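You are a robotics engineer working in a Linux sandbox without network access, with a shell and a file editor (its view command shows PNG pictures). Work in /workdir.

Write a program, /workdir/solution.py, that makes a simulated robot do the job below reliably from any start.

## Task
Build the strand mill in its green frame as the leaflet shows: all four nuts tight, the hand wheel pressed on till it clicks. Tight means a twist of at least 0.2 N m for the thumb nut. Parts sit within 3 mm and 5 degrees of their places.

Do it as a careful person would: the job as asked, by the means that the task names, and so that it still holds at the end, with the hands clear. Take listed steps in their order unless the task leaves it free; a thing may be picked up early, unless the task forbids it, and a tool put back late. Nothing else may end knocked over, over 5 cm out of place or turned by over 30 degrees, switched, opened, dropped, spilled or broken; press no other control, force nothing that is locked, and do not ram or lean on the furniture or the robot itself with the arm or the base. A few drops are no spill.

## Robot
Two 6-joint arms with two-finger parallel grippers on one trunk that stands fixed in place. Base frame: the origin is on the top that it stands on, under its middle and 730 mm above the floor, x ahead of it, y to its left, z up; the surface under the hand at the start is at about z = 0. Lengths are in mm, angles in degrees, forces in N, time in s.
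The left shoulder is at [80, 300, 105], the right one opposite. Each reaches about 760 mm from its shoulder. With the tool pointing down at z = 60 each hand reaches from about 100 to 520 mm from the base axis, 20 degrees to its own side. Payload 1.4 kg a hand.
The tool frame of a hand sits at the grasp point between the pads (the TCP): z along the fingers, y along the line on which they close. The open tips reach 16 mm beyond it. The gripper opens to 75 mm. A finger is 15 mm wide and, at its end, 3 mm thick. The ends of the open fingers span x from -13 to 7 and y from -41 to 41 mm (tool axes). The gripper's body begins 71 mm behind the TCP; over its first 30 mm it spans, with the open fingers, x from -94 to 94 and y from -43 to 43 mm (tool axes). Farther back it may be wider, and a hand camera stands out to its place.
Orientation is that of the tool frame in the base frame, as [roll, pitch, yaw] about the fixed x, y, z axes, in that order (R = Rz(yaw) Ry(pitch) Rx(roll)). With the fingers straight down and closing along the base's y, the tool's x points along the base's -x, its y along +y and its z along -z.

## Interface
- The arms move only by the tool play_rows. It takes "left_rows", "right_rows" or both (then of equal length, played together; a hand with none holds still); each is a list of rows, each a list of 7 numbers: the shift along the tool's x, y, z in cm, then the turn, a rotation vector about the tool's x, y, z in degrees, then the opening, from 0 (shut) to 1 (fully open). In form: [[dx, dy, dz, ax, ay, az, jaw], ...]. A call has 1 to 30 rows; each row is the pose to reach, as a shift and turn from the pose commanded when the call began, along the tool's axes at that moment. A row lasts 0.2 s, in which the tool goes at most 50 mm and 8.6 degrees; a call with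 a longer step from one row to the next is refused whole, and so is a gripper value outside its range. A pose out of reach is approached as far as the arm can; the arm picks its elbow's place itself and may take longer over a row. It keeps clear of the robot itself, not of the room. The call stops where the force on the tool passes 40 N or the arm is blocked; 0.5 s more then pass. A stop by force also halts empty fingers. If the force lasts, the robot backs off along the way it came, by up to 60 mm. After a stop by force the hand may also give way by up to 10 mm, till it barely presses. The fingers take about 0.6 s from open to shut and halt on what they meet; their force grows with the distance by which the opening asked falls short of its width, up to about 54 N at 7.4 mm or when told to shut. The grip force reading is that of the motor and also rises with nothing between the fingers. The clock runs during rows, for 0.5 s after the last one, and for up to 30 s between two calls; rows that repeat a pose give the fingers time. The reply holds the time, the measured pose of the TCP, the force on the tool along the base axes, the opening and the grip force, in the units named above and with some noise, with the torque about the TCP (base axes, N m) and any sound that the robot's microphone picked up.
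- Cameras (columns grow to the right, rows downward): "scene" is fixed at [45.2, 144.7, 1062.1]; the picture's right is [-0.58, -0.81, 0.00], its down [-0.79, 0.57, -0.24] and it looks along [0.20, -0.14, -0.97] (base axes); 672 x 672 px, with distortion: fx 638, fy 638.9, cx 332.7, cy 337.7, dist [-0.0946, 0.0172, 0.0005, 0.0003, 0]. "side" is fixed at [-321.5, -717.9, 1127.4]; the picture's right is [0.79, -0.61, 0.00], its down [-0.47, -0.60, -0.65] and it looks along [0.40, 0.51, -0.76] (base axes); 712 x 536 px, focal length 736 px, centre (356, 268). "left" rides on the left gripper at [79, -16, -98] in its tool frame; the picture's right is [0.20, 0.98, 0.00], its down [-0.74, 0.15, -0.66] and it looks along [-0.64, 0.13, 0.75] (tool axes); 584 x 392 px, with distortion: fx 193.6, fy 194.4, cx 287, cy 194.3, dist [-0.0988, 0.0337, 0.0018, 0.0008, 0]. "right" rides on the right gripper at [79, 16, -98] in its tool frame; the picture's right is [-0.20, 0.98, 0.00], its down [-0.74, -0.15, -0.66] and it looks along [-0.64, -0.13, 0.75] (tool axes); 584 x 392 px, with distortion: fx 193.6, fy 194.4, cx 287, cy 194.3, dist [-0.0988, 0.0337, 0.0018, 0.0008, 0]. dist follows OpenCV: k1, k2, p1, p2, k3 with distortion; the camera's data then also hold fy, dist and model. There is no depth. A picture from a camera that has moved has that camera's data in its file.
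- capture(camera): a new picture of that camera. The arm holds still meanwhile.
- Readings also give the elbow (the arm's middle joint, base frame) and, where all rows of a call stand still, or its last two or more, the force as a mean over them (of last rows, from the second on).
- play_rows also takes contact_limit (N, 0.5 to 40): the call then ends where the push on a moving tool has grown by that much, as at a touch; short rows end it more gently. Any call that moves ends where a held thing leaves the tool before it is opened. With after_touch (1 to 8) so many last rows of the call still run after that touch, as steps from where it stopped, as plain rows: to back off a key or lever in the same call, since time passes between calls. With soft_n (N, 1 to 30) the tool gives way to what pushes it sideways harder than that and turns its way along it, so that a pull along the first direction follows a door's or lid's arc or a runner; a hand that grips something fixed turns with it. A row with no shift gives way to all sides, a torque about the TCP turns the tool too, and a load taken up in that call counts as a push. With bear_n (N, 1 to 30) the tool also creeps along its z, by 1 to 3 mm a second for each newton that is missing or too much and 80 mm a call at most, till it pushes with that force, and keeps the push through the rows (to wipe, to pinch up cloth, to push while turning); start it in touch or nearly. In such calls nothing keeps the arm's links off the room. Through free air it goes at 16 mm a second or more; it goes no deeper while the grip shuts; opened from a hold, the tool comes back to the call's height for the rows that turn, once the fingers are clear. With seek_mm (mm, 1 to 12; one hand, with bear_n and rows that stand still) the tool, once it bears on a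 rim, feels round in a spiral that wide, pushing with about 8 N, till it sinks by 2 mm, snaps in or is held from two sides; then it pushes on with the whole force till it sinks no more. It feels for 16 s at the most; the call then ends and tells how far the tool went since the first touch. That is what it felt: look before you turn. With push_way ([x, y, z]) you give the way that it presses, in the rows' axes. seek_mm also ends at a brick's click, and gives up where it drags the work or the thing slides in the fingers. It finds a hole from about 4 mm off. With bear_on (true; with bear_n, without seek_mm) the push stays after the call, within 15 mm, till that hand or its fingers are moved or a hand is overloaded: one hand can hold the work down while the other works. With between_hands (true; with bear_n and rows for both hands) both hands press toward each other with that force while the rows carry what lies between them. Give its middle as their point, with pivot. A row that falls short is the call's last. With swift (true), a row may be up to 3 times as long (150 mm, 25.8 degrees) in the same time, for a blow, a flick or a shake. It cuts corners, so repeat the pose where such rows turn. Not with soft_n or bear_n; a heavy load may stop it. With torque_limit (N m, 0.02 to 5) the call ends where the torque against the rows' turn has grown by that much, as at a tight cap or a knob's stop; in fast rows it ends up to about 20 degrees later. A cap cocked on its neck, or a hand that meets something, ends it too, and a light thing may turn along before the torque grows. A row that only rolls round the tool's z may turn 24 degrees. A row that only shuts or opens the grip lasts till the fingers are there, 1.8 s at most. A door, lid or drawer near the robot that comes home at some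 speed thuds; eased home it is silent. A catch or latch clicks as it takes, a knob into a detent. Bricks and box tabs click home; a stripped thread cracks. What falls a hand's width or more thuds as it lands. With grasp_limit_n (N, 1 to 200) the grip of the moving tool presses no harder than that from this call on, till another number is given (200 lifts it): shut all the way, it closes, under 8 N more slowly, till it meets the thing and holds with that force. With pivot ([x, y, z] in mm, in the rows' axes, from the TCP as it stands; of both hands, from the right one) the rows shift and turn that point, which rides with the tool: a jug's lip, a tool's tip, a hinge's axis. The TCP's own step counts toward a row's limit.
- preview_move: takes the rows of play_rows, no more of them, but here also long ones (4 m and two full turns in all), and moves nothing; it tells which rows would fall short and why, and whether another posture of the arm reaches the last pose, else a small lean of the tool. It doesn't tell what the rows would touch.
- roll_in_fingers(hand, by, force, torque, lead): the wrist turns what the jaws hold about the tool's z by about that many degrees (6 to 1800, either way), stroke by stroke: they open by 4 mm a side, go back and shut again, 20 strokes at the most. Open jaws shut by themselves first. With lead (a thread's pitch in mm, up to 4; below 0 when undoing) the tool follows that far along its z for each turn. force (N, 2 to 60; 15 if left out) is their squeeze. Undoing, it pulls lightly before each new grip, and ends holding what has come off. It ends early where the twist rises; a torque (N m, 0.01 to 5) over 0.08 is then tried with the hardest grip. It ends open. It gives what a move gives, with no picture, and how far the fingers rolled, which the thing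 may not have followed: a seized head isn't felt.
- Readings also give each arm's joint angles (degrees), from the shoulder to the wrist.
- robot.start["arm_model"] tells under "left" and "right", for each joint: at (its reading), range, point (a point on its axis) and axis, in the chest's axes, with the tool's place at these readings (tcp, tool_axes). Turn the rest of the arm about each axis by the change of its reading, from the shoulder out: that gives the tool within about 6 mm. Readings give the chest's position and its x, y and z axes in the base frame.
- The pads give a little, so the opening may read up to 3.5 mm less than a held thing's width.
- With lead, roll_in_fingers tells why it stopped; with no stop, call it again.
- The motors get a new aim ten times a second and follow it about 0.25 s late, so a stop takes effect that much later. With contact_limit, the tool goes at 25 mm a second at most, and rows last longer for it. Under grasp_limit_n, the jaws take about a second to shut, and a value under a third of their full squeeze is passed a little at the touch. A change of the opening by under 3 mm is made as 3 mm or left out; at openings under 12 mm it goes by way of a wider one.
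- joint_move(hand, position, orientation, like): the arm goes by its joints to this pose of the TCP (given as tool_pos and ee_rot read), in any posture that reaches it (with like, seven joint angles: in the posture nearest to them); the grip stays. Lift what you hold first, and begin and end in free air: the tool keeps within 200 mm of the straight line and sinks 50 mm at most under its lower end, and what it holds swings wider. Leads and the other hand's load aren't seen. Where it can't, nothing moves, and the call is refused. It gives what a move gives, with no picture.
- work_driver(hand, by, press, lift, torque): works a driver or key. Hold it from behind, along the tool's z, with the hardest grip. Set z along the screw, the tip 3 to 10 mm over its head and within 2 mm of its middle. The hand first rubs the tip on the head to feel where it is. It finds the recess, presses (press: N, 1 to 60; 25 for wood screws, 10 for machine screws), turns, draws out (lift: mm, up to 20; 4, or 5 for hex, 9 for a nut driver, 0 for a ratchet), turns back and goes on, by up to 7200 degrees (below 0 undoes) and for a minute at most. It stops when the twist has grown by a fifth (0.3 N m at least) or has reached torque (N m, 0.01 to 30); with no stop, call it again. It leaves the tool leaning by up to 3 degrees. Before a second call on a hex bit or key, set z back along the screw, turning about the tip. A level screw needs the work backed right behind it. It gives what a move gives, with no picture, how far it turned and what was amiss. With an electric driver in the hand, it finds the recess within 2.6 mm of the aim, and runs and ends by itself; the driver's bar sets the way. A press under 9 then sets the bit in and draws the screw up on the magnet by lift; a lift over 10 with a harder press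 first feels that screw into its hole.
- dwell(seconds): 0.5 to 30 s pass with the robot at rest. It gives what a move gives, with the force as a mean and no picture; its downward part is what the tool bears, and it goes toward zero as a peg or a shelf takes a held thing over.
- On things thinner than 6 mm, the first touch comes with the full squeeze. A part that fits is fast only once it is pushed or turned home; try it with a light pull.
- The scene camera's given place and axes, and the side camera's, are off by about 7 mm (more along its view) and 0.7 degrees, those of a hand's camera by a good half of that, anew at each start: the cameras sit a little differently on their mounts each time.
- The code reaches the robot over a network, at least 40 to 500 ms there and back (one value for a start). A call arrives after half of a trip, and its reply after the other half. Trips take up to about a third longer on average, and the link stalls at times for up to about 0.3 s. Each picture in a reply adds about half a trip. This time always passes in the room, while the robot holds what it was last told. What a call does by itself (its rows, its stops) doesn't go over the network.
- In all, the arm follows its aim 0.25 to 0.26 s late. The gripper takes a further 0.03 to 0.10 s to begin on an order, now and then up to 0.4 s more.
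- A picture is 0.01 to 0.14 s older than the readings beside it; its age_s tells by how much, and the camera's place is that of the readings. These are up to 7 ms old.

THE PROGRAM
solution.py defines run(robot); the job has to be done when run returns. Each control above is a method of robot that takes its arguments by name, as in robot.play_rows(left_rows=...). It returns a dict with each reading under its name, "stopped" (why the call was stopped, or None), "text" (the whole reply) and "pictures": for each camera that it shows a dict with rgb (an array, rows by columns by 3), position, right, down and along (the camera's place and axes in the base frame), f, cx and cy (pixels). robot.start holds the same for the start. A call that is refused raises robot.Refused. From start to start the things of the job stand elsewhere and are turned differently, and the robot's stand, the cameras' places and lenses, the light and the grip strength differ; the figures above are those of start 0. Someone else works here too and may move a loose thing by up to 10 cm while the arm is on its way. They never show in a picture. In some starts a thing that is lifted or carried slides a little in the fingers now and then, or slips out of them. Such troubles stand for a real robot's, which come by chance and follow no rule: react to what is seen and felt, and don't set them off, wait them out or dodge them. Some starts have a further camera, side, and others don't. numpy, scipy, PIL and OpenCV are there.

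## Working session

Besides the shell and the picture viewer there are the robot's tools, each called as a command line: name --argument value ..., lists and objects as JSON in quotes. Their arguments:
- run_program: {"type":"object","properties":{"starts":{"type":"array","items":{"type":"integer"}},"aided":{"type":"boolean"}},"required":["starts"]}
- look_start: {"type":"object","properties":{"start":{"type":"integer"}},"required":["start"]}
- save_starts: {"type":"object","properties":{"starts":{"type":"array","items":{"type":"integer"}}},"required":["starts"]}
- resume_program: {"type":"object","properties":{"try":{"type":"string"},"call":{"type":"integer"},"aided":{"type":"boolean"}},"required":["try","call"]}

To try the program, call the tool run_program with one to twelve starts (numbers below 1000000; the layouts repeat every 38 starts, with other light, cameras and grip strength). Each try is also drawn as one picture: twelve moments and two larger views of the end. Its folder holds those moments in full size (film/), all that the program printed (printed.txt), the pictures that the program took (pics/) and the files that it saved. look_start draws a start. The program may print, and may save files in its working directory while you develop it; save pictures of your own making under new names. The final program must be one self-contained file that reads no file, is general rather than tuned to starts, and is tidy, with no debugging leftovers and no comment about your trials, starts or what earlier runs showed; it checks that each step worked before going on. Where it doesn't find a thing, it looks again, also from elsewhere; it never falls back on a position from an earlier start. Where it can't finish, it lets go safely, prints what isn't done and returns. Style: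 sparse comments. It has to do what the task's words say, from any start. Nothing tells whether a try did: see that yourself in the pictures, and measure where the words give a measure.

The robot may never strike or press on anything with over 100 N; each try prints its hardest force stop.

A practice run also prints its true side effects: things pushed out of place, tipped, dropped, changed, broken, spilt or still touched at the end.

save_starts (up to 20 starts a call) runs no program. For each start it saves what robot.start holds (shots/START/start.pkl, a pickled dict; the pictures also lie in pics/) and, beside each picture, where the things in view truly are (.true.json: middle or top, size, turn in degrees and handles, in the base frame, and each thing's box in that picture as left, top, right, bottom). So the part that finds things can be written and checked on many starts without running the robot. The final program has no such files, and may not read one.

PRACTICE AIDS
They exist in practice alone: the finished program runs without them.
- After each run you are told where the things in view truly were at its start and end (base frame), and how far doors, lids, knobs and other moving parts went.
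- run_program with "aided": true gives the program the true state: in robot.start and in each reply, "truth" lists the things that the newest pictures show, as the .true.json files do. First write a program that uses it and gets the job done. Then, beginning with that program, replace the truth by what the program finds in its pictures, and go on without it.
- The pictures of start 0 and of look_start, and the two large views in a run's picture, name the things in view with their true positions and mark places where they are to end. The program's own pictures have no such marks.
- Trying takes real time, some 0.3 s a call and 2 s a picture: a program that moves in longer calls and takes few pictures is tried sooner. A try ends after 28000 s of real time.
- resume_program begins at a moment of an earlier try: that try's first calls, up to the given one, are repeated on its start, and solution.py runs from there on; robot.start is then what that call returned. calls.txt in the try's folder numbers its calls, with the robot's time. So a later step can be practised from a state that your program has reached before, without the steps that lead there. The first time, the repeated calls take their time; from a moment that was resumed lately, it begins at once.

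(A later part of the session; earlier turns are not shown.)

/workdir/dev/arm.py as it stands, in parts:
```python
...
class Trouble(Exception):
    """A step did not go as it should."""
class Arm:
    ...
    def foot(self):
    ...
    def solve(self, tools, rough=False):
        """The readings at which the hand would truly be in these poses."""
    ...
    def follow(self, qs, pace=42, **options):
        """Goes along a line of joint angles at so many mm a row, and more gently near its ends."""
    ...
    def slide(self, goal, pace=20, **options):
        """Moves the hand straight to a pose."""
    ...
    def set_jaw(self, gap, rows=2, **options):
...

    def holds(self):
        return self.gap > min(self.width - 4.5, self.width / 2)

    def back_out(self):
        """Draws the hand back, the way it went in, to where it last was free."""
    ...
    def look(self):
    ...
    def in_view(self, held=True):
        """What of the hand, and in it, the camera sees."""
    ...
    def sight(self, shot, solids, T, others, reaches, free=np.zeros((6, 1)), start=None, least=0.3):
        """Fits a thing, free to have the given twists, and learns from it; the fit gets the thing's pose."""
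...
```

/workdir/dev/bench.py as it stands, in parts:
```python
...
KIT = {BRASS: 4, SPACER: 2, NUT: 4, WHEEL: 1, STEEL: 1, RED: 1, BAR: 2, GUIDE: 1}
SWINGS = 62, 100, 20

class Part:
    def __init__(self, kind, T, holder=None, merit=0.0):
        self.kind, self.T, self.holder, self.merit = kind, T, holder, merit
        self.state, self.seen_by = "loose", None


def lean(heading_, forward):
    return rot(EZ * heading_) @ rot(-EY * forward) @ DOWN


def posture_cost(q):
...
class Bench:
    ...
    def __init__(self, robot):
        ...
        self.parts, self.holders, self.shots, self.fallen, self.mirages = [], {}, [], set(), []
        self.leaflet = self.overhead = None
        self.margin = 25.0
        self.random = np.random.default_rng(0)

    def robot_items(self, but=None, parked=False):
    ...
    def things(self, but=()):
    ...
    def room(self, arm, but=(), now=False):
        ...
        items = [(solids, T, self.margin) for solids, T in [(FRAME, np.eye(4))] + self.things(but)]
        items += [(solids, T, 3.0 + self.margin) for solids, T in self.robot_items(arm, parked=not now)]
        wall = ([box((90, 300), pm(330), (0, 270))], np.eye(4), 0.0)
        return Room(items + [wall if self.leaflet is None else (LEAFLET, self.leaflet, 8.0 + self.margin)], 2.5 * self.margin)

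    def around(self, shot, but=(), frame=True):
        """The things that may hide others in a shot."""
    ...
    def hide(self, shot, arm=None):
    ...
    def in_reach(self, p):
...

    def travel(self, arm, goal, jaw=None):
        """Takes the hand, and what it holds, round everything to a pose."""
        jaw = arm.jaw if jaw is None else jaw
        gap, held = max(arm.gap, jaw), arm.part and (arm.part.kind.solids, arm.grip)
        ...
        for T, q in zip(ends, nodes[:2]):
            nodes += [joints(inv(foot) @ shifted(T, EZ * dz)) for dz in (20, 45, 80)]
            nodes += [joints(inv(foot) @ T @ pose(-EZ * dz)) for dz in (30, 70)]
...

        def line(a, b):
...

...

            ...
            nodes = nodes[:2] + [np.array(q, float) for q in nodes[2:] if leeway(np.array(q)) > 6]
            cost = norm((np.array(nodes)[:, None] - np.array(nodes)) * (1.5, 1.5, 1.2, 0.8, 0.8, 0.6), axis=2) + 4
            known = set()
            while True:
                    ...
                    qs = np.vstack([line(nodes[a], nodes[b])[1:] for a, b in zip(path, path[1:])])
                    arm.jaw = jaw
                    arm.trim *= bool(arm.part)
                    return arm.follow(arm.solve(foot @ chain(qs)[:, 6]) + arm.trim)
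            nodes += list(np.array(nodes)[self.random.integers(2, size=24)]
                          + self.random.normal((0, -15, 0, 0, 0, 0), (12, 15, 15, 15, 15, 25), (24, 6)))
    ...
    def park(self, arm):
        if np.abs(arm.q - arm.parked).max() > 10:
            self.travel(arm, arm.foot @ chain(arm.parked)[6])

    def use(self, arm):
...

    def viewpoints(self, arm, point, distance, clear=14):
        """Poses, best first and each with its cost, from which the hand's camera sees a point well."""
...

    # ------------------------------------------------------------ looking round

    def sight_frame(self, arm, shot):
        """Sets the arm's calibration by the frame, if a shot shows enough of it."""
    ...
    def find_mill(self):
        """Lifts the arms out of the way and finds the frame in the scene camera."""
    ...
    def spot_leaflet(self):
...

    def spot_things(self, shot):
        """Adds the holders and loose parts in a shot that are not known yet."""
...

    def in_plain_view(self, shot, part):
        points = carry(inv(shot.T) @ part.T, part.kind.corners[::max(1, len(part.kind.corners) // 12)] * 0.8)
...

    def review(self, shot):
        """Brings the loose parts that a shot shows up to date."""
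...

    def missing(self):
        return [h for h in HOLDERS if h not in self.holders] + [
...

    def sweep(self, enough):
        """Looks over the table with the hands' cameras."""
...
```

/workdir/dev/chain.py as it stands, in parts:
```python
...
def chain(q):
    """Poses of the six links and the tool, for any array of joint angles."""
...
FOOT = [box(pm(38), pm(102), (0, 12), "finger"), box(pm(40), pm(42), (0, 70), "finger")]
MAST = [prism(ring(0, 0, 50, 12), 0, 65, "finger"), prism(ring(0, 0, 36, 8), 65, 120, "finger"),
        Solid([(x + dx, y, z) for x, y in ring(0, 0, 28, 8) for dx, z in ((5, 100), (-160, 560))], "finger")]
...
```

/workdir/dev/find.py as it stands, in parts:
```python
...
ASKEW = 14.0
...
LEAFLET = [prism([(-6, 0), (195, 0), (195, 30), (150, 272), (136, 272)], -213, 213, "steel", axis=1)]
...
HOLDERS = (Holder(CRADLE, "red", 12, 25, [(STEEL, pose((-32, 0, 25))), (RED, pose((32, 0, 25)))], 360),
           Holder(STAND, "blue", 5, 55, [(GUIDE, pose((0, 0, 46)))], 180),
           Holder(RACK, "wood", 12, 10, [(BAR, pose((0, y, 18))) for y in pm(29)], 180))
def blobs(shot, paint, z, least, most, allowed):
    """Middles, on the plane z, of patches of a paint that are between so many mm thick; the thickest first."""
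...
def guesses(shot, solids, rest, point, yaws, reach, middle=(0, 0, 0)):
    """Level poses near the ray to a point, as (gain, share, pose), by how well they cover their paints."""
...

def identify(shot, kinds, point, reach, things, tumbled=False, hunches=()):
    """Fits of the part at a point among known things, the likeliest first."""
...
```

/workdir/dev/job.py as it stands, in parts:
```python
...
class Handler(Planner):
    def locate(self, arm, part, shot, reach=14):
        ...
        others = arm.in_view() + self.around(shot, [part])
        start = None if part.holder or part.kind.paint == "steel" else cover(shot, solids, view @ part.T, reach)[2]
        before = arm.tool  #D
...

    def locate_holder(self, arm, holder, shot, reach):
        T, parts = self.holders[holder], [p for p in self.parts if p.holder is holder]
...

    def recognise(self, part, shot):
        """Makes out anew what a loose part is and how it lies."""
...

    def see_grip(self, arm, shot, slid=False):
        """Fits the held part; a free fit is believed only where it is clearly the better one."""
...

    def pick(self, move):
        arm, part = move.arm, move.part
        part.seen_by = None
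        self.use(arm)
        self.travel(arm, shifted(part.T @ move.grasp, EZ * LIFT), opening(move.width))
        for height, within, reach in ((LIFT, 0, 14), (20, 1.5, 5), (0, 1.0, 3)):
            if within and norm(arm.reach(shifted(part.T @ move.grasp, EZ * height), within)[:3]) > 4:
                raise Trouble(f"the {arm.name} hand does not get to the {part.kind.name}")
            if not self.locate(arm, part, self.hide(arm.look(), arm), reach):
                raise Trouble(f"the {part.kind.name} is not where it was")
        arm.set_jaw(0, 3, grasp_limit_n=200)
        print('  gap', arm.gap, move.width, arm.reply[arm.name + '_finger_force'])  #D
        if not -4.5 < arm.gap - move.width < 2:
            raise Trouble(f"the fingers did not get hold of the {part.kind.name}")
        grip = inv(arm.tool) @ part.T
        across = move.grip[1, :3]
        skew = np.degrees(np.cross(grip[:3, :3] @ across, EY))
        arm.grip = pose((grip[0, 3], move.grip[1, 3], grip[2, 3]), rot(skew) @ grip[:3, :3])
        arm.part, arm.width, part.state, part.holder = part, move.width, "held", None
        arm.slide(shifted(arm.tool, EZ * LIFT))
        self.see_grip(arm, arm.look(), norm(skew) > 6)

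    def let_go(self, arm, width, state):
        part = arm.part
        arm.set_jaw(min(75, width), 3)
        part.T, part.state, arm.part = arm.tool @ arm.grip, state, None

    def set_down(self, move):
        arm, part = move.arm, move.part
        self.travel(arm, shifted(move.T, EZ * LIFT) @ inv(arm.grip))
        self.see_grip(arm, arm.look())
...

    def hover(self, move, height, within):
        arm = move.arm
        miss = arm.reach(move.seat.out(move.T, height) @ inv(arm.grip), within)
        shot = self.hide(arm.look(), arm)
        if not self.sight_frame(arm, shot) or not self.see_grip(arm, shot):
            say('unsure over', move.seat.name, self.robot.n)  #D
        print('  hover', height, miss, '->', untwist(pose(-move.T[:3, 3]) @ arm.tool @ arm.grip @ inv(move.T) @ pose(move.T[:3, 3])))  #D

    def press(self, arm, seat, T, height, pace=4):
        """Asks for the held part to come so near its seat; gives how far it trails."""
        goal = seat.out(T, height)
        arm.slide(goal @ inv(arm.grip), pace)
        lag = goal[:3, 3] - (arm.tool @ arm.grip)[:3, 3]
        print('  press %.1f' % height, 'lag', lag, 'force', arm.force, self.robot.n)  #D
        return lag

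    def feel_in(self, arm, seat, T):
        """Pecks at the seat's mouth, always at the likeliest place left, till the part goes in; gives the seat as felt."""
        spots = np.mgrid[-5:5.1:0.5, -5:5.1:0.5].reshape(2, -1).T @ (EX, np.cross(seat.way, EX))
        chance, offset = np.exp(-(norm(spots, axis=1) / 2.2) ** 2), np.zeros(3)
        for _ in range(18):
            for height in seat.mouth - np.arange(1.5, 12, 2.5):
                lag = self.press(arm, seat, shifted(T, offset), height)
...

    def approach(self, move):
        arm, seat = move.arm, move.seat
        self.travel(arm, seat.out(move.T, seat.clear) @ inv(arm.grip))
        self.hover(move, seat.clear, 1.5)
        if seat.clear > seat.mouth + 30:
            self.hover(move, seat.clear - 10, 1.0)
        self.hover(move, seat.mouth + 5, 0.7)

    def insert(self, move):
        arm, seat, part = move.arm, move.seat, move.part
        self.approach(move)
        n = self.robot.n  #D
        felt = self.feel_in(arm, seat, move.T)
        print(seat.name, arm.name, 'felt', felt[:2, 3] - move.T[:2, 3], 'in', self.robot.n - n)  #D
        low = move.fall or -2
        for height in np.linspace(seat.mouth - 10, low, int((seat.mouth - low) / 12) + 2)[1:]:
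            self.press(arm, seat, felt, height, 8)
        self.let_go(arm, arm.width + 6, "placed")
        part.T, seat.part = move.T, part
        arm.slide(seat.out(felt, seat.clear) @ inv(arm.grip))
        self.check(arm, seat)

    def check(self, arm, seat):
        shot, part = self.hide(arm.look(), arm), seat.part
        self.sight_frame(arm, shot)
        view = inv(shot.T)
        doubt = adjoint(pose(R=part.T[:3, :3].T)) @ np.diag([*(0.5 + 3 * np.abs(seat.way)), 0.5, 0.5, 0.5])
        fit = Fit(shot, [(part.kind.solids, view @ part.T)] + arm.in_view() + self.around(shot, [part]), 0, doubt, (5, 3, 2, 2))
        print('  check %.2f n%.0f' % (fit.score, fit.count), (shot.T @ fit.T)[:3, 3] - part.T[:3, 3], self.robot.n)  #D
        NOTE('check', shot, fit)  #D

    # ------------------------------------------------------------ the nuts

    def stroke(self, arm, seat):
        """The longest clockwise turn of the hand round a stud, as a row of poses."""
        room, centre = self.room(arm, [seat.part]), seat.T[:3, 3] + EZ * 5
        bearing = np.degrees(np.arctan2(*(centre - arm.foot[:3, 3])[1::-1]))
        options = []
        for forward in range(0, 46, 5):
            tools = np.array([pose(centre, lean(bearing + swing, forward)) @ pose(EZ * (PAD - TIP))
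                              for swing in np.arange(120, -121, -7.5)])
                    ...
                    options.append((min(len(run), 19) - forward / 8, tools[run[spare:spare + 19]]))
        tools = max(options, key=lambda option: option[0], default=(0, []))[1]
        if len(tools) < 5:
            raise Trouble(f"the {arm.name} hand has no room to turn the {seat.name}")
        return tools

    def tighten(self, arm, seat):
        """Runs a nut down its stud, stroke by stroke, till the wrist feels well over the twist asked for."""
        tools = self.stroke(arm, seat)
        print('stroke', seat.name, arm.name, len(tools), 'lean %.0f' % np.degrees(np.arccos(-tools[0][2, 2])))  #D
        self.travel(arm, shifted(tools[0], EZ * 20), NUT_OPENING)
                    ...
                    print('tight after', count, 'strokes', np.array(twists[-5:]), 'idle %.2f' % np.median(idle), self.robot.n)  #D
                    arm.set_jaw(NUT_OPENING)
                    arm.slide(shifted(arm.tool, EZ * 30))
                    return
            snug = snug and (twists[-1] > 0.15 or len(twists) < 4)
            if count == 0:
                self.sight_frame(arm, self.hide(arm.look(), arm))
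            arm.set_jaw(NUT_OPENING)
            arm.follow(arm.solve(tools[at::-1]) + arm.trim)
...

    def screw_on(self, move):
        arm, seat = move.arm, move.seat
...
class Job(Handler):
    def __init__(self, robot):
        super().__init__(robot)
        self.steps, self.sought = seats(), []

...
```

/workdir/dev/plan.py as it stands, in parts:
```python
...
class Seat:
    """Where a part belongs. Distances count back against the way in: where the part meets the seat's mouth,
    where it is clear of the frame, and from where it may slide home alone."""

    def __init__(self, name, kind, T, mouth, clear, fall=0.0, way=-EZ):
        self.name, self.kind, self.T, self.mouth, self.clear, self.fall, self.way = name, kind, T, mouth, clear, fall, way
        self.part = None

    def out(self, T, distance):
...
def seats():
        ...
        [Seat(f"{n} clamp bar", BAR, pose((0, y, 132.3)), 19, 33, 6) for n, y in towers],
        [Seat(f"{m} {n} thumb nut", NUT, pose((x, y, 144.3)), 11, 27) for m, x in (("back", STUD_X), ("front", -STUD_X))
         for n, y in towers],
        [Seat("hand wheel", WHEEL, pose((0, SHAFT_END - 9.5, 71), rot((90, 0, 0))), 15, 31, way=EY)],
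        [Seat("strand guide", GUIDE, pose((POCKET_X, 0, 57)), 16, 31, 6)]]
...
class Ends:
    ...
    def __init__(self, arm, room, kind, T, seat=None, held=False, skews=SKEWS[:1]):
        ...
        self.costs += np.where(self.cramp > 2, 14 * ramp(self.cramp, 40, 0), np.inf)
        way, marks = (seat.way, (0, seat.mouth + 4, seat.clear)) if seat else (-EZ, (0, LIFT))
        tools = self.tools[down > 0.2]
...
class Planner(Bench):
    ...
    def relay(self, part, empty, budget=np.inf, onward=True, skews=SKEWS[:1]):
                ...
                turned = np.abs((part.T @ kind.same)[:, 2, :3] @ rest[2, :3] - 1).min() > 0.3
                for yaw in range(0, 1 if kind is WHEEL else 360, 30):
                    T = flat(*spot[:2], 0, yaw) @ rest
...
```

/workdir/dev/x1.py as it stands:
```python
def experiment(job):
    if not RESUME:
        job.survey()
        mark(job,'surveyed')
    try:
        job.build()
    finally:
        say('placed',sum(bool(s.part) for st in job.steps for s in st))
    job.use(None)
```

```bash
cd /workdir/dev; python3 - <<'E'
def sub(f,a,b,cnt=1):
    s=open(f).read(); assert s.count(a)>=1,(f,a); assert cnt!=1 or s.count(a)==1,(f,a,s.count(a)); open(f,'w').write(s.replace(a,b))
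def between(f,a,b,new):
    s=open(f).read(); i=s.index(a); j=s.index(b,i) if b else len(s); open(f,'w').write(s[:i]+new+s[j:])
B='bench.py'
between(B,'class Part:','def lean(','''class Part:
    """A part is astray while it may lie in any way, and askew while it lies on something other than the table."""

    def __init__(self, kind, T, holder=None, astray=False, askew=False):
        self.kind, self.T, self.holder, self.astray, self.askew = kind, T, holder, astray, askew
        self.state, self.seen_by, self.sure = "loose", None, False


''')
sub(B,'''        self.leaflet = self.overhead = None
''','''        self.leaflet = self.overhead = self.lost_at = None
        self.empty = []
''')
sub(B,'''        items += [(solids, T, 3.0 + self.margin) for solids, T in self.robot_items(arm, parked=not now)]
''','''        items += [(solids, T, self.margin + (3.0 if solids is FOOT else 15.0 if solids is MAST else 45.0))
                  for solids, T in self.robot_items(arm, parked=not now)]
''')
sub(B,'''    def travel(self, arm, goal, jaw=None):
        """Takes the hand, and what it holds, round everything to a pose."""
''','''    def travel(self, arm, goal, jaw=None, way=-EZ):
        """Takes the hand round everything to a pose, from which it will go in along a way; a load is carried low."""
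''')
sub(B,'''for dz in (20, 45, 80)]''','''for dz in (20, 45, 80, 125, 175)]''')
sub(B,'''            cost = norm((np.array(nodes)[:, None] - np.array(nodes)) * (1.5, 1.5, 1.2, 0.8, 0.8, 0.6), axis=2) + 4
''','''            high = np.maximum(chain(np.array(nodes))[:, 6, 2, 3] - 220, 0) * (0.4 if held else 0)
            cost = norm((np.array(nodes)[:, None] - np.array(nodes)) * (1.5, 1.5, 1.2, 0.8, 0.8, 0.6), axis=2)
            cost += 4 + high + high[:, None]
''')
sub(B,'''                    arm.jaw = jaw
                    arm.trim *= bool(arm.part)
                    return arm.follow(arm.solve(foot @ chain(qs)[:, 6]) + arm.trim)
''','''                    arm.jaw, arm.refuge = jaw, None
                    arm.trim *= bool(arm.part)
                    arm.follow(arm.solve(foot @ chain(qs)[:, 6]) + arm.trim)
                    arm.refuge = goal[:3, 3], way
                    return
''')
between(B,'    def viewpoints(','    # ------------------------------------------------------------ looking round','''    def viewpoints(self, arm, point, distance, screens):
        """Poses, best first, from which the hand's camera sees a point well."""
        bearing = np.degrees(np.arctan2(*(point - arm.foot[:3, 3])[1::-1]))
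        ray = unit(np.array([-0.36, 0.1 * arm.side, 1]))
        tools, costs = [], []
        for swing, forward, share in itertools.product(range(-100, 101, 20), range(-10, 51, 10), (0.85, 1, 1.25, 1.6, 2.1)):
            R = lean(bearing + swing, forward)
            tools.append(pose(point - R @ (arm.lens[:3, 3] + ray * distance * share), R))
            costs.append((swing / 50) ** 2 + ((forward - 10) / 16) ** 2 + (np.log(share) / 0.2) ** 2)
        tools = np.array(tools)
        costs = np.array(costs) + posture_cost(arm.solve(tools, rough=True))
        ways = unit(carry(tools, arm.lens[:3, 3][None])[:, 0] - point)
        for solids, T in screens:
            lines = carry(inv(T), point + ways[:, None] * np.arange(25, 200, 4)[:, None])
            costs += 12 * ramp(hull(solids).distance(lines, 12), 12, 0)
        room, held = self.room(arm), arm.part and (arm.part.kind.solids, arm.grip)
        while np.isfinite(costs).any():
            k = costs.argmin()
            costs[k] = np.inf
            if room.clearance(arm, tools[k], 75, held, False, 14)[0] >= 14:
                costs += 30 * ramp(ways @ ways[k], 0.85, 0.95)
                yield tools[k]

    def views(self, arm, point, distance, count=1, screened=True):
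        """Pictures of a point from so many different sides."""
        screens = [(FRAME, np.eye(4))] + [(p.kind.solids, p.T) for p in self.parts if p.state == "placed"]
        for T in itertools.islice(self.viewpoints(arm, point, distance, screens if screened else ()), count):
            self.use(arm)
            self.travel(arm, T, None if arm.part else 75)
            yield self.hide(arm.look(), arm)

    def nearest_arm(self, point):
        return min(self.arms, key=lambda arm: abs(norm(point[:2] - arm.foot[:2, 3]) - 230))

''')
between(B,'    def spot_things(','    def in_plain_view(','''    def hunches(self):
        """Where a part that has dropped may have come to sit."""
        homes = [(kind, T @ home) for holder, T in self.holders.items() for kind, home in holder.parts]
        homes += [(seat.kind, seat.out(seat.T, seat.stop)) for seat in self.empty]
        return [(kind, T) for kind, T in homes if all(p.state == "held" or p.astray or norm(p.T[:3, 3] - T[:3, 3]) > 9 for p in self.parts)]

    def make_out(self, shot, kind, point, reach, astray, but=()):
        kinds = [other for other in KIT if other.paint == kind.paint != "steel" or other is kind]
        return identify(shot, kinds, point, reach, [(FRAME, np.eye(4))] + self.things(but), astray, self.hunches() * astray)

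    def spot_things(self, shot):
        """Adds the holders and loose parts in a shot that are not known yet."""
        view, hidden = inv(shot.T), shot.hidden

        def plain(p):
            far = norm(shot.T[:3, 3] - p)
            return self.in_reach(p) and shot.T[2, 3] - p[2] > 0.42 * far and far < 2.4 * shot.focal[0]

        def unknown(p):
            taken = [q.T[:3, 3] for q in self.parts if q.state == "loose" and not q.holder]
            return plain(p) and all(norm((p - q)[:2]) > 24 for q in taken) and all(norm((p - q)[:2]) > 15 for q in self.mirages)

        def cover_up(paints):
            scene = [([s for s in solids if s.paint in paints], T) for solids, T in self.around(shot)]
            shot.hidden = hidden | silhouette(shot, scene + [(LEAFLET, view @ T) for T in [self.leaflet] if T is not None], 2)

        for holder in HOLDERS:
            if holder not in self.holders:
                cover_up(PAINTS)
                fit = find_holder(shot, holder, plain)
                if fit and fit.score > 0.3 and fit.share > 0.3:
                    self.holders[holder] = fit.place
                    self.parts += [Part(kind, fit.place @ T, holder) for kind, T in holder.parts]
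                    print('holder', holder.paint, fit.place[:2, 3], heading(fit.place), '%.2f %.2f' % (fit.score, fit.share))  #D
        for kind in KIT:
            astray = kind in self.fallen and kind in self.missing()
            if astray or kind is BRASS or kind in self.missing() and kind in (SPACER, NUT, WHEEL):
                z, least, most, alike = PATCHES[kind.paint]
                cover_up((kind.paint, *alike) if astray else PAINTS)
                points = busy_spots(shot, z, unknown) if kind.paint == "steel" else blobs(shot, kind.paint, z, least, most, unknown)
                if astray:
                    shot.hidden = hidden
                    points += [T[:3, 3] for other, T in self.hunches() if other is kind and shot.shows(shot.project(T[:3, 3]), 15)]
                fits = [fit for p in points for fit in self.make_out(shot, kind, p, 25, astray)[:1]]
                for fit in sorted(fits, key=lambda f: -f.merit):
                    print('  spot', fit.kind.name, fit.place[:3, 3], 'm%.0f s%.2f h%.2f' % (fit.merit, fit.score, fit.share), self.robot.n)  #D
                    if plausible(fit, astray) and unknown(fit.place[:3, 3]) and (fit.kind in self.missing() or kind.paint != "steel"):
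                        self.parts.append(Part(fit.kind, fit.place, None, astray, fit.askew))
                        (say if astray else print)('part', fit.kind.name, fit.place[:3, 3], round(heading(fit.place)), '%.1f %.2f %.2f' % (fit.place[2, 2], fit.score, fit.share), self.robot.n)  #D
        shot.hidden = hidden

''')
between(B,'    def review(','    def missing(','''    def forget(self, part):
        self.parts.remove(part)
        if part.sure or part.holder:
            self.fallen.add(part.kind)
        else:
            self.mirages.append(part.T[:3, 3])
        (say if part.sure else print)('forget', part.kind.name, part.T[:3, 3], self.robot.n)  #D

    def review(self, shot):
        """Brings the loose parts that a shot shows up to date."""
        for part in list(self.parts):
            plain = part.state == "loose" and not (part.holder or part.astray or part.askew or part.seen_by)
            if plain and part.kind.paint != "steel" and self.in_plain_view(shot, part):
                rest = pose(EZ * part.T[2, 3], part.T[:3, :3])
                _, share, T = next(guesses(shot, part.kind.solids, rest, part.T[:3, 3], [0], 14))
                if share > 0.12:
                    part.T = T
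                else:
                    self.forget(part)
        self.spot_things(shot)

''')
between(B,'    def sweep(',None,'''    def searching(self):
        """Pictures of the table: of where a part was lost, from above, and from all over with the hands' cameras."""
        if self.lost_at is not None:
            point, self.lost_at = self.lost_at, None
            yield from self.views(self.nearest_arm(point), point, 200, 2)
        self.use(None)
        yield from map(self.from_above, SWINGS)
        for reach, bearings in ((270, (0, 40, -40, 80, -85)), (450, (0, 30, -30, 60, -60)), (150, (20, -30, 70, -80))):
            for arm, bearing in itertools.product(self.arms, bearings):
                yield from self.views(arm, carry(arm.foot @ flat(0, 0, 0, bearing * arm.side), (reach, 0, 0)), 270)

    def search(self, enough):
        if not enough():
            for shot in self.searching():
                self.review(shot)
                if enough():
                    break

    def survey(self):
        self.shots = [self.find_mill()]
        self.spot_leaflet()
        self.spot_things(self.shots[0])
        for self.margin, distance, count in ((25, 300, 1), (6, 250, 3)):
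            for arm in self.arms:
                for shot in self.views(arm, EZ * 60, distance, count, screened=False):
                    if self.sight_frame(arm, shot) and count > 1:
                        self.shots.append(shot)
        self.margin = 0.0
        self.spot_leaflet()
        for shot in self.shots:
            if self.missing():
                self.spot_things(shot)
''')
sub('find.py','''def identify(''','''def plausible(fit, astray):
    if fit.kind.paint == "steel":
        return fit.score > 0.17 and fit.share > 0.35
    return fit.score > (0.2 if fit.kind is BRASS else 0.42 if astray else 0.6) and fit.share > 0.12


def identify(''')
P='plan.py'
sub(P,'''    """Where a part belongs. Distances count back against the way in: where the part meets the seat's mouth,
    where it is clear of the frame, and from where it may slide home alone."""

    def __init__(self, name, kind, T, mouth, clear, fall=0.0, way=-EZ):
        self.name, self.kind, self.T, self.mouth, self.clear, self.fall, self.way = name, kind, T, mouth, clear, fall, way
        self.part = None
''','''    """Where a part belongs. Distances count back against the way in: where the part meets the seat's mouth, where it
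    is clear of the frame, from where it may slide in alone, and where it stops till it is turned or pressed."""

    def __init__(self, name, kind, T, mouth, clear, fall=0.0, stop=0.0, way=-EZ):
        self.name, self.kind, self.T, self.way = name, kind, T, way
        self.mouth, self.clear, self.fall, self.stop = mouth, clear, fall, stop
        self.part, self.done = None, False
''')
sub(P,'''pose((x, y, 144.3)), 11, 27) for m, x in (("back", STUD_X), ("front", -STUD_X))
         for n, y in towers],''','''pose((x, y, 144.3)), 11, 27, stop=5.7)
         for m, x in (("back", STUD_X), ("front", -STUD_X)) for n, y in towers],''')
sub(P,'''15, 31, way=EY)''','''15, 31, stop=2, way=EY)''')
sub(P,'''for yaw in range(0, 1 if kind is WHEEL else 360, 30):''','''for yaw in kind.yaws(rest, 30):''')
sub(P,'''        way, marks = (seat.way''','''        for snag in arm.snags:
            near = norm(self.tools[..., :3, 3] - snag[:3, 3], axis=-1) < 25
            self.costs += 12 * near * ramp((self.tools[..., :3, :3] * snag[:3, :3]).sum((-1, -2)), 2.7, 3)
        way, marks = (seat.way''')
E
grep -n "press " /workdir/runs/022_start0/out.txt | tail -32 | head -16 | cut -c1-150;  grep -n "push\|^wheel" /workdir/runs/022_start0/out.txt | cut -c1-150
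```

```text
1:  press 12.5 lag [1.27 0.37 0.51] force [ 1.2 -1.4 -1.8] 1089
2:  press 10.0 lag [-0.24  0.89  0.68] force [-0.3 -1.9 -0.5] 1090
3:  press 7.5 lag [ 0.1  -0.2   0.45] force [ 1.  -1.3 -2.5] 1091
5:  press 4.0 lag [-0.5   0.41  0.25] force [ 1.4 -1.8 -2.3] 1092
6:  press 2.0 lag [-0.19  0.72  0.23] force [ 1.8 -1.6 -2.7] 1093
7:  press 0.0 lag [-0.31  0.63  0.34] force [ 1.7 -1.2 -1.1] 1094
8:  press -2.0 lag [-0.49  0.35  0.42] force [ 2.1 -2.7 -1.6] 1095
9:  press -4.0 lag [-0.81  1.25  0.65] force [-0.2 -6.1 -1.7] 1096
10:  press -6.0 lag [-0.72  2.36  0.83] force [ -4.9 -14.5   1.1] 1097
12:  press -8.0 lag [-0.31  2.96  0.7 ] force [ -6.3 -19.8   0.4] 1098
34:  press 19.5 lag [ 0.78 -0.08 -1.2 ] force [ 0.2 -0.6  1.6] 1122
35:  press 17.0 lag [ 0.11 -0.48 -1.78] force [ 0.8 -0.2  0.5] 1123
36:  press 14.5 lag [ 0.19 -0.28 -0.76] force [ 1.1 -1.   1.4] 1124
37:  press 12.0 lag [ 0.27 -0.05 -0.95] force [0.9 0.  2. ] 1125
39:  press 4.5 lag [-0.4   0.75 -1.13] force [0.  0.1 1.5] 1126
40:  press -2.0 lag [-0.96  1.2  -5.31] force [-5.1 -0.9 17.8] 1127
13:>> wheel ['snap'] [ -6.3 -19.8   0.4] push 3.0 [ 0.21  5.04 -1.15]
```

```bash
cd /workdir/dev; python3 - <<'E'
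def sub(f,a,b,cnt=1):
    s=open(f).read(); assert s.count(a)>=1,(f,a); assert cnt!=1 or s.count(a)==1,(f,a,s.count(a)); open(f,'w').write(s.replace(a,b))
def between(f,a,b,new):
    s=open(f).read(); i=s.index(a); j=s.index(b,i) if b else len(s); open(f,'w').write(s[:i]+new+s[j:])
J='job.py'
between(J,'        start = None if part.holder or part.kind.paint','    def locate_holder(','''        start = None if part.holder or reach < 6 else cover(shot, solids, view @ part.T, reach)[2]
        doubt = table_doubt(part.T, *(2, 2) * bool(part.holder), loose=6 * part.askew)
        before = arm.tool  #D
        fit = arm.sight(shot, solids, part.T, others, (4, 3, 2, 2), doubt, start, 0.17 if part.kind.paint == "steel" else 0.3)
        print('  locate %s %.2f a%.2f n%.0f s%.1f' % (part.kind.name, fit.score, fit.agree, fit.count, fit.surprise), fit.good, self.robot.n, untwist(inv(part.T) @ fit.place)[[0, 1, 5]], untwist(inv(before) @ arm.tool))  #D
        NOTE('locate', shot, fit)  #D
        if fit.good:
            part.T = fit.place
        return fit.good

''')
between(J,'    def recognise(','    def see_grip(','''    def recognise(self, part, shots, fits):
        """Makes out what a loose part is and how it lies; fits are those of the earlier shots."""
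        shot, point = shots[-1], part.T[:3, 3]
        new = self.make_out(shot, part.kind, point, 22, part.astray, [part])
        if not part.astray and not (new and new[0].score > (0.2 if part.kind.paint == "steel" else 0.5)):
            part.astray = True
            new = self.make_out(shot, part.kind, point, 22, True, [part])
        for fit in new[:4]:
            fit.tried = {shot: fit}
        fits += new[:4]
        for fit, other in itertools.product(fits, shots):
            if other not in fit.tried:
                again = settle_on(other, fit.kind.solids, fit.place, (4, 3, 2), self.around(other, [part]), ASKEW if fit.askew else 1.0)
                fit.tried[other] = weigh(other, again, fit.kind, fit.odds * (max(fit.kind.apart(fit.place, again.place)) < 12))
        fits.sort(key=lambda fit: -sum(f.merit for f in fit.tried.values()))
        print('  recognise', self.robot.n, [(f.kind.name[:5] + '*' * f.askew, ' '.join('%.2f/%.0f' % (g.score, g.merit) for g in f.tried.values()), '%.1f' % f.place[2, 2]) for f in fits[:3]])  #D
        if not fits or not any(plausible(f, True) or f.score > 0.35 for f in fits[0].tried.values()):
            return False
        best = fits[0].tried[shot]
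        part.kind, part.T, part.askew = best.kind, best.place, best.askew
        self.parts = [p for p in self.parts if p is part or p.state != "loose" or norm(p.T[:3, 3] - part.T[:3, 3]) > 15]
        return len(shots) > part.astray

    def inspect(self, arm, part):
        """Looks at a part and its neighbours from near by; a part that is not there is forgotten."""
        shots, fits = [], []
        for shot in self.views(arm, part.T[:3, 3], 190, 3):
            shots.append(shot)
            if (part.holder or self.recognise(part, shots, fits)) and self.locate(arm, part, shot, 25 if part.holder else 4):
                part.seen_by, part.sure = arm, True
                return self.review(shot)
        self.forget(part)
        self.lost_at = part.T[:3, 3] if part.sure or not shots else None
        for shot in shots:
            self.review(shot)

''')
between(J,'    def pick(self','    def set_down(','''    def pick(self, move):
        arm, part = move.arm, move.part
        part.seen_by, arm.trying = None, part.T @ move.grasp
        self.use(arm)
        self.travel(arm, shifted(part.T @ move.grasp, EZ * LIFT), opening(move.width))
        for height, within, reach in ((LIFT, 0, 14), (20, 1.5, 5), (0, 1.0, 3)):
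            if within and norm(arm.reach(shifted(part.T @ move.grasp, EZ * height), within)[:3]) > 4:
                raise Trouble(f"the {arm.name} hand does not get to the {part.kind.name}")
            if not self.locate(arm, part, self.hide(arm.look(), arm), reach):
                raise Trouble(f"the {part.kind.name} is not where it was")
        arm.set_jaw(0, 3, grasp_limit_n=200)
        print('  gap', arm.gap, move.width, arm.reply[arm.name + '_finger_force'])  #D
        if not -4.5 < arm.gap - move.width < 2:
            part.astray = not part.holder
            raise Trouble(f"the fingers did not get hold of the {part.kind.name}")
        grip = inv(arm.tool) @ part.T
        across = move.grip[1, :3]
        skew = np.degrees(np.cross(grip[:3, :3] @ across, EY))
        arm.grip = pose((grip[0, 3], move.grip[1, 3], grip[2, 3]), rot(skew) @ grip[:3, :3])
        arm.part, arm.width, arm.trying = part, move.width, None
        part.state, part.holder, part.astray, part.askew = "held", None, False, False
        arm.slide(shifted(arm.tool, EZ * LIFT))
        self.see_grip(arm, arm.look(), norm(skew) > 6)

    def let_go(self, arm, width, state):
        part = arm.part
        arm.set_jaw(min(75, width), 3)
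        part.T, part.state, arm.part, arm.trying = arm.tool @ arm.grip, state, None, None

''')
between(J,'    def hover(','    def press(','''    def hover(self, move, height, within):
        """Holds the part so far out from its seat, and looks at both, till they are in line."""
        arm, goal = move.arm, move.seat.out(move.T, height)
        for _ in range(4):
            miss = arm.reach(goal @ inv(arm.grip), within)
            shot = self.hide(arm.look(), arm)
            if not self.sight_frame(arm, shot) & self.see_grip(arm, shot):
                say('unsure over', move.seat.name, self.robot.n)  #D
                pass
            off = untwist(inv(goal) @ arm.tool @ arm.grip)
            print('  hover', height, miss, '->', untwist(pose(-goal[:3, 3]) @ arm.tool @ arm.grip @ inv(goal) @ pose(goal[:3, 3])))  #D
            if np.abs(off).max() < 2.5 * within:
                return
            if norm(off[3:]) > 4 and self.with_grip(move).cost == np.inf:
                raise Trouble(f"the {arm.part.kind.name} has slid too far in the fingers")

    def with_grip(self, move):
        """The rest of a move, given how the part lies in the hand."""
        arm = move.arm
        return Move(move.part, None, Ends(arm, self.room(arm), move.part.kind, move.T, move.seat, True))

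''')
between(J,'    def approach(','    # ------------------------------------------------------------ the nuts','''    def approach(self, move):
        """Brings the part to its seat and into the mouth; gives the seat as felt."""
        arm, seat = move.arm, move.seat
        arm.trying = move.T @ inv(arm.grip)
        self.travel(arm, seat.out(move.T, seat.clear) @ inv(arm.grip), way=seat.way)
        self.hover(move, seat.clear, 1.5)
        if seat.clear > seat.mouth + 30:
            self.hover(move, seat.clear - 10, 1.0)
        self.hover(move, seat.mouth + 5, 0.7)
        arm.sounds.clear()
        felt = self.feel_in(arm, seat, move.T)
        print(seat.name, arm.name, 'felt', felt[:3, 3] - move.T[:3, 3], self.robot.n)  #D
        return felt

    def leave_in(self, move, width, distance):
        """Lets go of a part in its seat and draws the hand back."""
        arm, seat = move.arm, move.seat
        self.let_go(arm, width, "placed")
        seat.part, move.part.T = move.part, seat.out(move.T, seat.stop)
        arm.slide(seat.out(arm.tool, distance))

    def insert(self, move):
        arm, seat = move.arm, move.seat
        felt, low = self.approach(move), move.fall or -2
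        for height in np.linspace(seat.mouth - 10, low, int(np.ceil((seat.mouth - 10 - low) / 8)) + 1)[1:]:
            behind = self.press(arm, seat, felt, height, 8) @ seat.way
            if behind > 3:
                height += behind
                self.press(arm, seat, felt, height - 1)
                if height > seat.fall + 6:
                    raise Trouble(f"the {seat.name} jams on its way in")
                break
        self.leave_in(move, arm.width + 6, seat.clear - max(low, 0))
        self.confirm(arm, seat)
        seat.done = True

    def confirm(self, arm, seat):
        """Makes sure, from where the hand is or else from other sides, that the part is where it should be by now."""
        part = seat.part
        for shot in itertools.chain([self.hide(arm.look(), arm)], self.views(arm, part.T[:3, 3], 190, 2)):
            self.sight_frame(arm, shot)
            doubt = adjoint(pose(R=part.T[:3, :3].T)) @ np.diag([*(0.5 + 3 * np.abs(seat.way)), 0.5, 0.5, 0.5])
            scene = [(part.kind.solids, inv(shot.T) @ part.T)] + arm.in_view() + self.around(shot, [part])
            fit = Fit(shot, scene, 0, doubt, (5, 3, 2, 2))
            off = (shot.T @ fit.T)[:3, 3] - part.T[:3, 3]
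            print('  check', seat.name, '%.2f a%.2f n%.0f' % (fit.score, fit.agree, fit.count), off, self.robot.n)  #D
            NOTE('check', shot, fit)  #D
            if fit.score > 0.25 and fit.count > 10 and -3 < off @ seat.way < 5:
                return
            say('doubt', seat.name, '%.2f n%.0f' % (fit.score, fit.count), off, self.robot.n)  #D
        seat.part, part.state, part.astray, part.askew = None, "loose", True, True
        raise Trouble(f"the {seat.name} is not in its place")

''')
sub(J,'''    def stroke(self, arm, seat):
        """The longest clockwise turn of the hand round a stud, as a row of poses."""''','''    def stroke(self, arm, seat):
        """The longest clockwise turn of the hand round a stud, as a row of poses."""''')
sub(J,'''        tools = max(options, key=lambda option: option[0], default=(0, []))[1]
        if len(tools) < 5:
            raise Trouble(f"the {arm.name} hand has no room to turn the {seat.name}")
        return tools

    def tighten(self, arm, seat):
        """Runs a nut down its stud, stroke by stroke, till the wrist feels well over the twist asked for."""
        tools = self.stroke(arm, seat)
''','''        return max(options, key=lambda option: option[0], default=(0, []))[1]

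    def tighten(self, seat):
        """Runs a nut down its stud, stroke by stroke, till the wrist feels well over the twist asked for."""
        arm, tools = max(((arm, self.stroke(arm, seat)) for arm in self.arms),
                         key=lambda option: len(option[1]) + 6 * (not option[0].is_parked()))
        if len(tools) < 5:
            raise Trouble(f"there is no room to turn the {seat.name}")
        self.use(arm)
''')
sub(J,'''        self.check(arm, seat)
        arm.reach(tools[0], 1.0)
''','''        self.confirm(arm, seat)
        self.travel(arm, shifted(tools[0], EZ * 20))
        arm.reach(tools[0], 1.0)
''')
sub(J,'''                    arm.set_jaw(NUT_OPENING)
                    arm.slide(shifted(arm.tool, EZ * 30))
                    return
''','''                    arm.set_jaw(NUT_OPENING)
                    arm.slide(shifted(arm.tool, EZ * 30))
                    seat.part.T = seat.T
                    self.confirm(arm, seat)
                    seat.done = True
                    return
''')
between(J,'    def screw_on(',None,'''    def set_nut(self, move):
        felt = self.approach(move)
        for height in (3.5, 5.5):
            self.press(move.arm, move.seat, felt, height)
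        self.leave_in(move, NUT_OPENING, 20)

    # ------------------------------------------------------------ the wheel

    def press_on(self, move):
        """Slides the wheel on, then pushes along the shaft, harder and harder, till it clicks."""
        arm, seat = move.arm, move.seat

        def clicked():
            return any("snap" in sound or "click" in sound for sound in arm.sounds)

        felt = self.approach(move)
        for height in range(4, -9, -2):
            if self.press(arm, seat, felt, height) @ seat.way > 2.5 or clicked():
                break
        q = arm.solve(shifted(arm.tool, seat.way))
        for push in np.arange(3, 36, 2.5):
            if clicked() or norm(arm.force) > 35:
                break
            arm.follow([q + arm.trim + levers(q, seat.way @ arm.foot[:3, :3]) * push / STIFFNESS], 6)
            print('  push', push, arm.force, arm.torque, (arm.tool @ arm.grip)[:3, 3] - move.T[:3, 3], arm.sounds, self.robot.n)  #D
        print('wheel', arm.sounds, arm.force, 'push', push, (arm.tool @ arm.grip)[:3, 3] - move.T[:3, 3])  #D
        arm.follow([arm.q + arm.trim], 6)
        if not clicked():
            raise Trouble("the hand wheel does not click")
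        self.leave_in(move, opening(arm.width), seat.clear)
        seat.part.T, seat.done = move.T, True


# ---------------------------------------------------------------- the job

class Job(Handler):
    def __init__(self, robot):
        super().__init__(robot)
        self.steps, self.sought, self.start_over = seats(), [], False

    def loose(self):
        return [p for p in self.parts if p.state == "loose" and p.kind is self.empty[0].kind]

    def look_for_parts(self):
        if self.missing() != self.sought or not self.loose():
            self.search(lambda: not self.missing())
            self.sought = self.missing()
        if not self.loose():
            self.fallen.add(self.empty[0].kind)
            self.mirages.clear()
            raise Trouble(f"no {self.empty[0].kind.name} is to be seen")

    def adopt(self, part):
        """Counts a part that has dropped into its seat as set in."""
        for seat in self.empty:
            T = seat.out(seat.T, seat.stop)
            distance, angle = part.kind.apart(part.T, T)
            if seat.kind is part.kind is not WHEEL and distance < 4.5 and angle < 12:
                part.T, part.state, seat.part = T, "placed", part
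                say('adopted', seat.name, distance, angle)  #D

    def fetch(self):
        """Takes one step toward holding a part for an empty seat; gives the move once it is held."""
        self.look_for_parts()
        for part in self.parts:
            if part.state == "loose" and part.astray and not part.seen_by:
                self.inspect(self.nearest_arm(part.T[:3, 3]), part)
                return self.adopt(part) if part.seen_by else None
        move = self.plan(self.loose(), self.empty)
        seen = [p for p in self.loose() if p.seen_by]
        if seen and move.part not in seen:
            other = self.plan(seen, self.empty)
            move = other if other.cost < move.cost + 6 else move
        if move.cost == np.inf:
            for part in self.loose():
                part.seen_by, part.astray = None, not part.holder
            raise Trouble(f"there is no way to take a {self.empty[0].kind.name}")
        print('plan', move.part.kind.name, move.part.T[:3, 3], move.arm.name, move.seat and move.seat.name, '%.0f' % move.cost, move.fall)  #D
        if move.part.seen_by is not move.arm:
            return self.inspect(move.arm, move.part)
        self.pick(move)
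        return self.with_grip(move)

    def advance(self, step):
        """Does the next thing that a step of the leaflet needs."""
        self.empty = [seat for seat in step if not seat.part]
        for seat in step:
            if seat.part and not seat.done:
                if seat.kind is NUT:
                    return self.tighten(seat)
                self.confirm(self.nearest_arm(seat.T[:3, 3]), seat)
                seat.done = True
                return
        move = None if self.held() else self.fetch()
        if not self.held():
            return
        if move is None:
            move = self.relay(self.held(), self.empty)
        if move.cost == np.inf:
            move = self.plan([self.held()], self.empty)
        if move.cost == np.inf:
            raise Trouble("there is no way to put down what the hand holds")
        {NUT: self.set_nut, WHEEL: self.press_on}.get(move.part.kind, self.insert)(move) if move.seat else self.set_down(move)

    def held(self):
        return next((arm.part for arm in self.arms if arm.part), None)

    def recover(self):
        """Frees the hands after a trouble, and notes what was lost or did not work."""
        for arm in self.arms:
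            if arm.part and not arm.holds():
                self.lost_at = (arm.tool @ arm.grip)[:3, 3] * (1, 1, 0) + EZ * 15
                self.forget(arm.part)
                arm.part, self.sought = None, []
            elif arm.trying is not None:
                arm.snags.append(arm.trying)
            arm.trying = None
            if not arm.part and arm.jaw == 0 and arm.gap > 2:
                arm.set_jaw(min(75, arm.gap + 12))
            arm.back_out()

    def build(self):
        for step in self.steps:
            troubles, shaken = 0, False
            for _ in range(60):
                if all(seat.done for seat in step):
                    break
                try:
                    if shaken:
                        self.recover()
                    shaken = False
                    self.advance(step)
                except Trouble as trouble:
                    say('TROUBLE', self.robot.n, str(trouble)[:90])  #D
                    troubles, shaken = troubles + 1, True
                    if troubles > 10:
                        raise trouble
                if not shaken and not self.held():  #D
                    mark(self, 'done')  #D
            else:
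                raise Trouble(f"the {step[0].kind.name} takes too many tries")

    def stand_down(self):
        """Puts down what a hand holds and folds the arms away."""
        for _ in range(3):
            with contextlib.suppress(Trouble):
                self.recover()
                if self.held():
                    move = self.relay(self.held(), [], onward=False)
                    if move.cost < np.inf:
                        self.set_down(move)
                return self.use(None)


def run(robot):
    job = Job(robot)
    try:
        job.survey()
        job.build()
    except Trouble as trouble:
        print("Gave up:", trouble)
    job.stand_down()
    undone = [seat.name for step in job.steps for seat in step if not seat.done]
    print("Not done: " + ", ".join(undone) if undone else "The strand mill is built.")
''')
sub(J,'''self.steps, self.sought, self.start_over = seats(), [], False''','''self.steps, self.sought = seats(), []''')
sub('bench.py','''        if np.abs(arm.q - arm.parked).max() > 10:
''','''        if not arm.is_parked():
''')
sub('arm.py','''    def holds(self):''','''    def is_parked(self):
        return np.abs(self.q - self.parked).max() < 10

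    def holds(self):''')
open('x1.py','w').write('''def experiment(job):
    try:
        if not RESUME:
            job.survey()
            mark(job,'surveyed')
        job.build()
    except Trouble as t:
        say('GAVE UP',t)
    finally:
        say('done',sum(s.done for st in job.steps for s in st),'of 16')
    job.stand_down()
''')
E
python3 build.py x1.py; cat lib.py; python3 -m pyflakes ../solution.py 2>&1 | head
```

```text
2221 lines
for _f in ['geo','see','parts','chain','room','find','arm','bench','plan','job','harness','dbg']:
    exec(compile(open(f'/workdir/dev/{_f}.py').read(),_f,'exec'))
python3.13: No module named pyflakes
```

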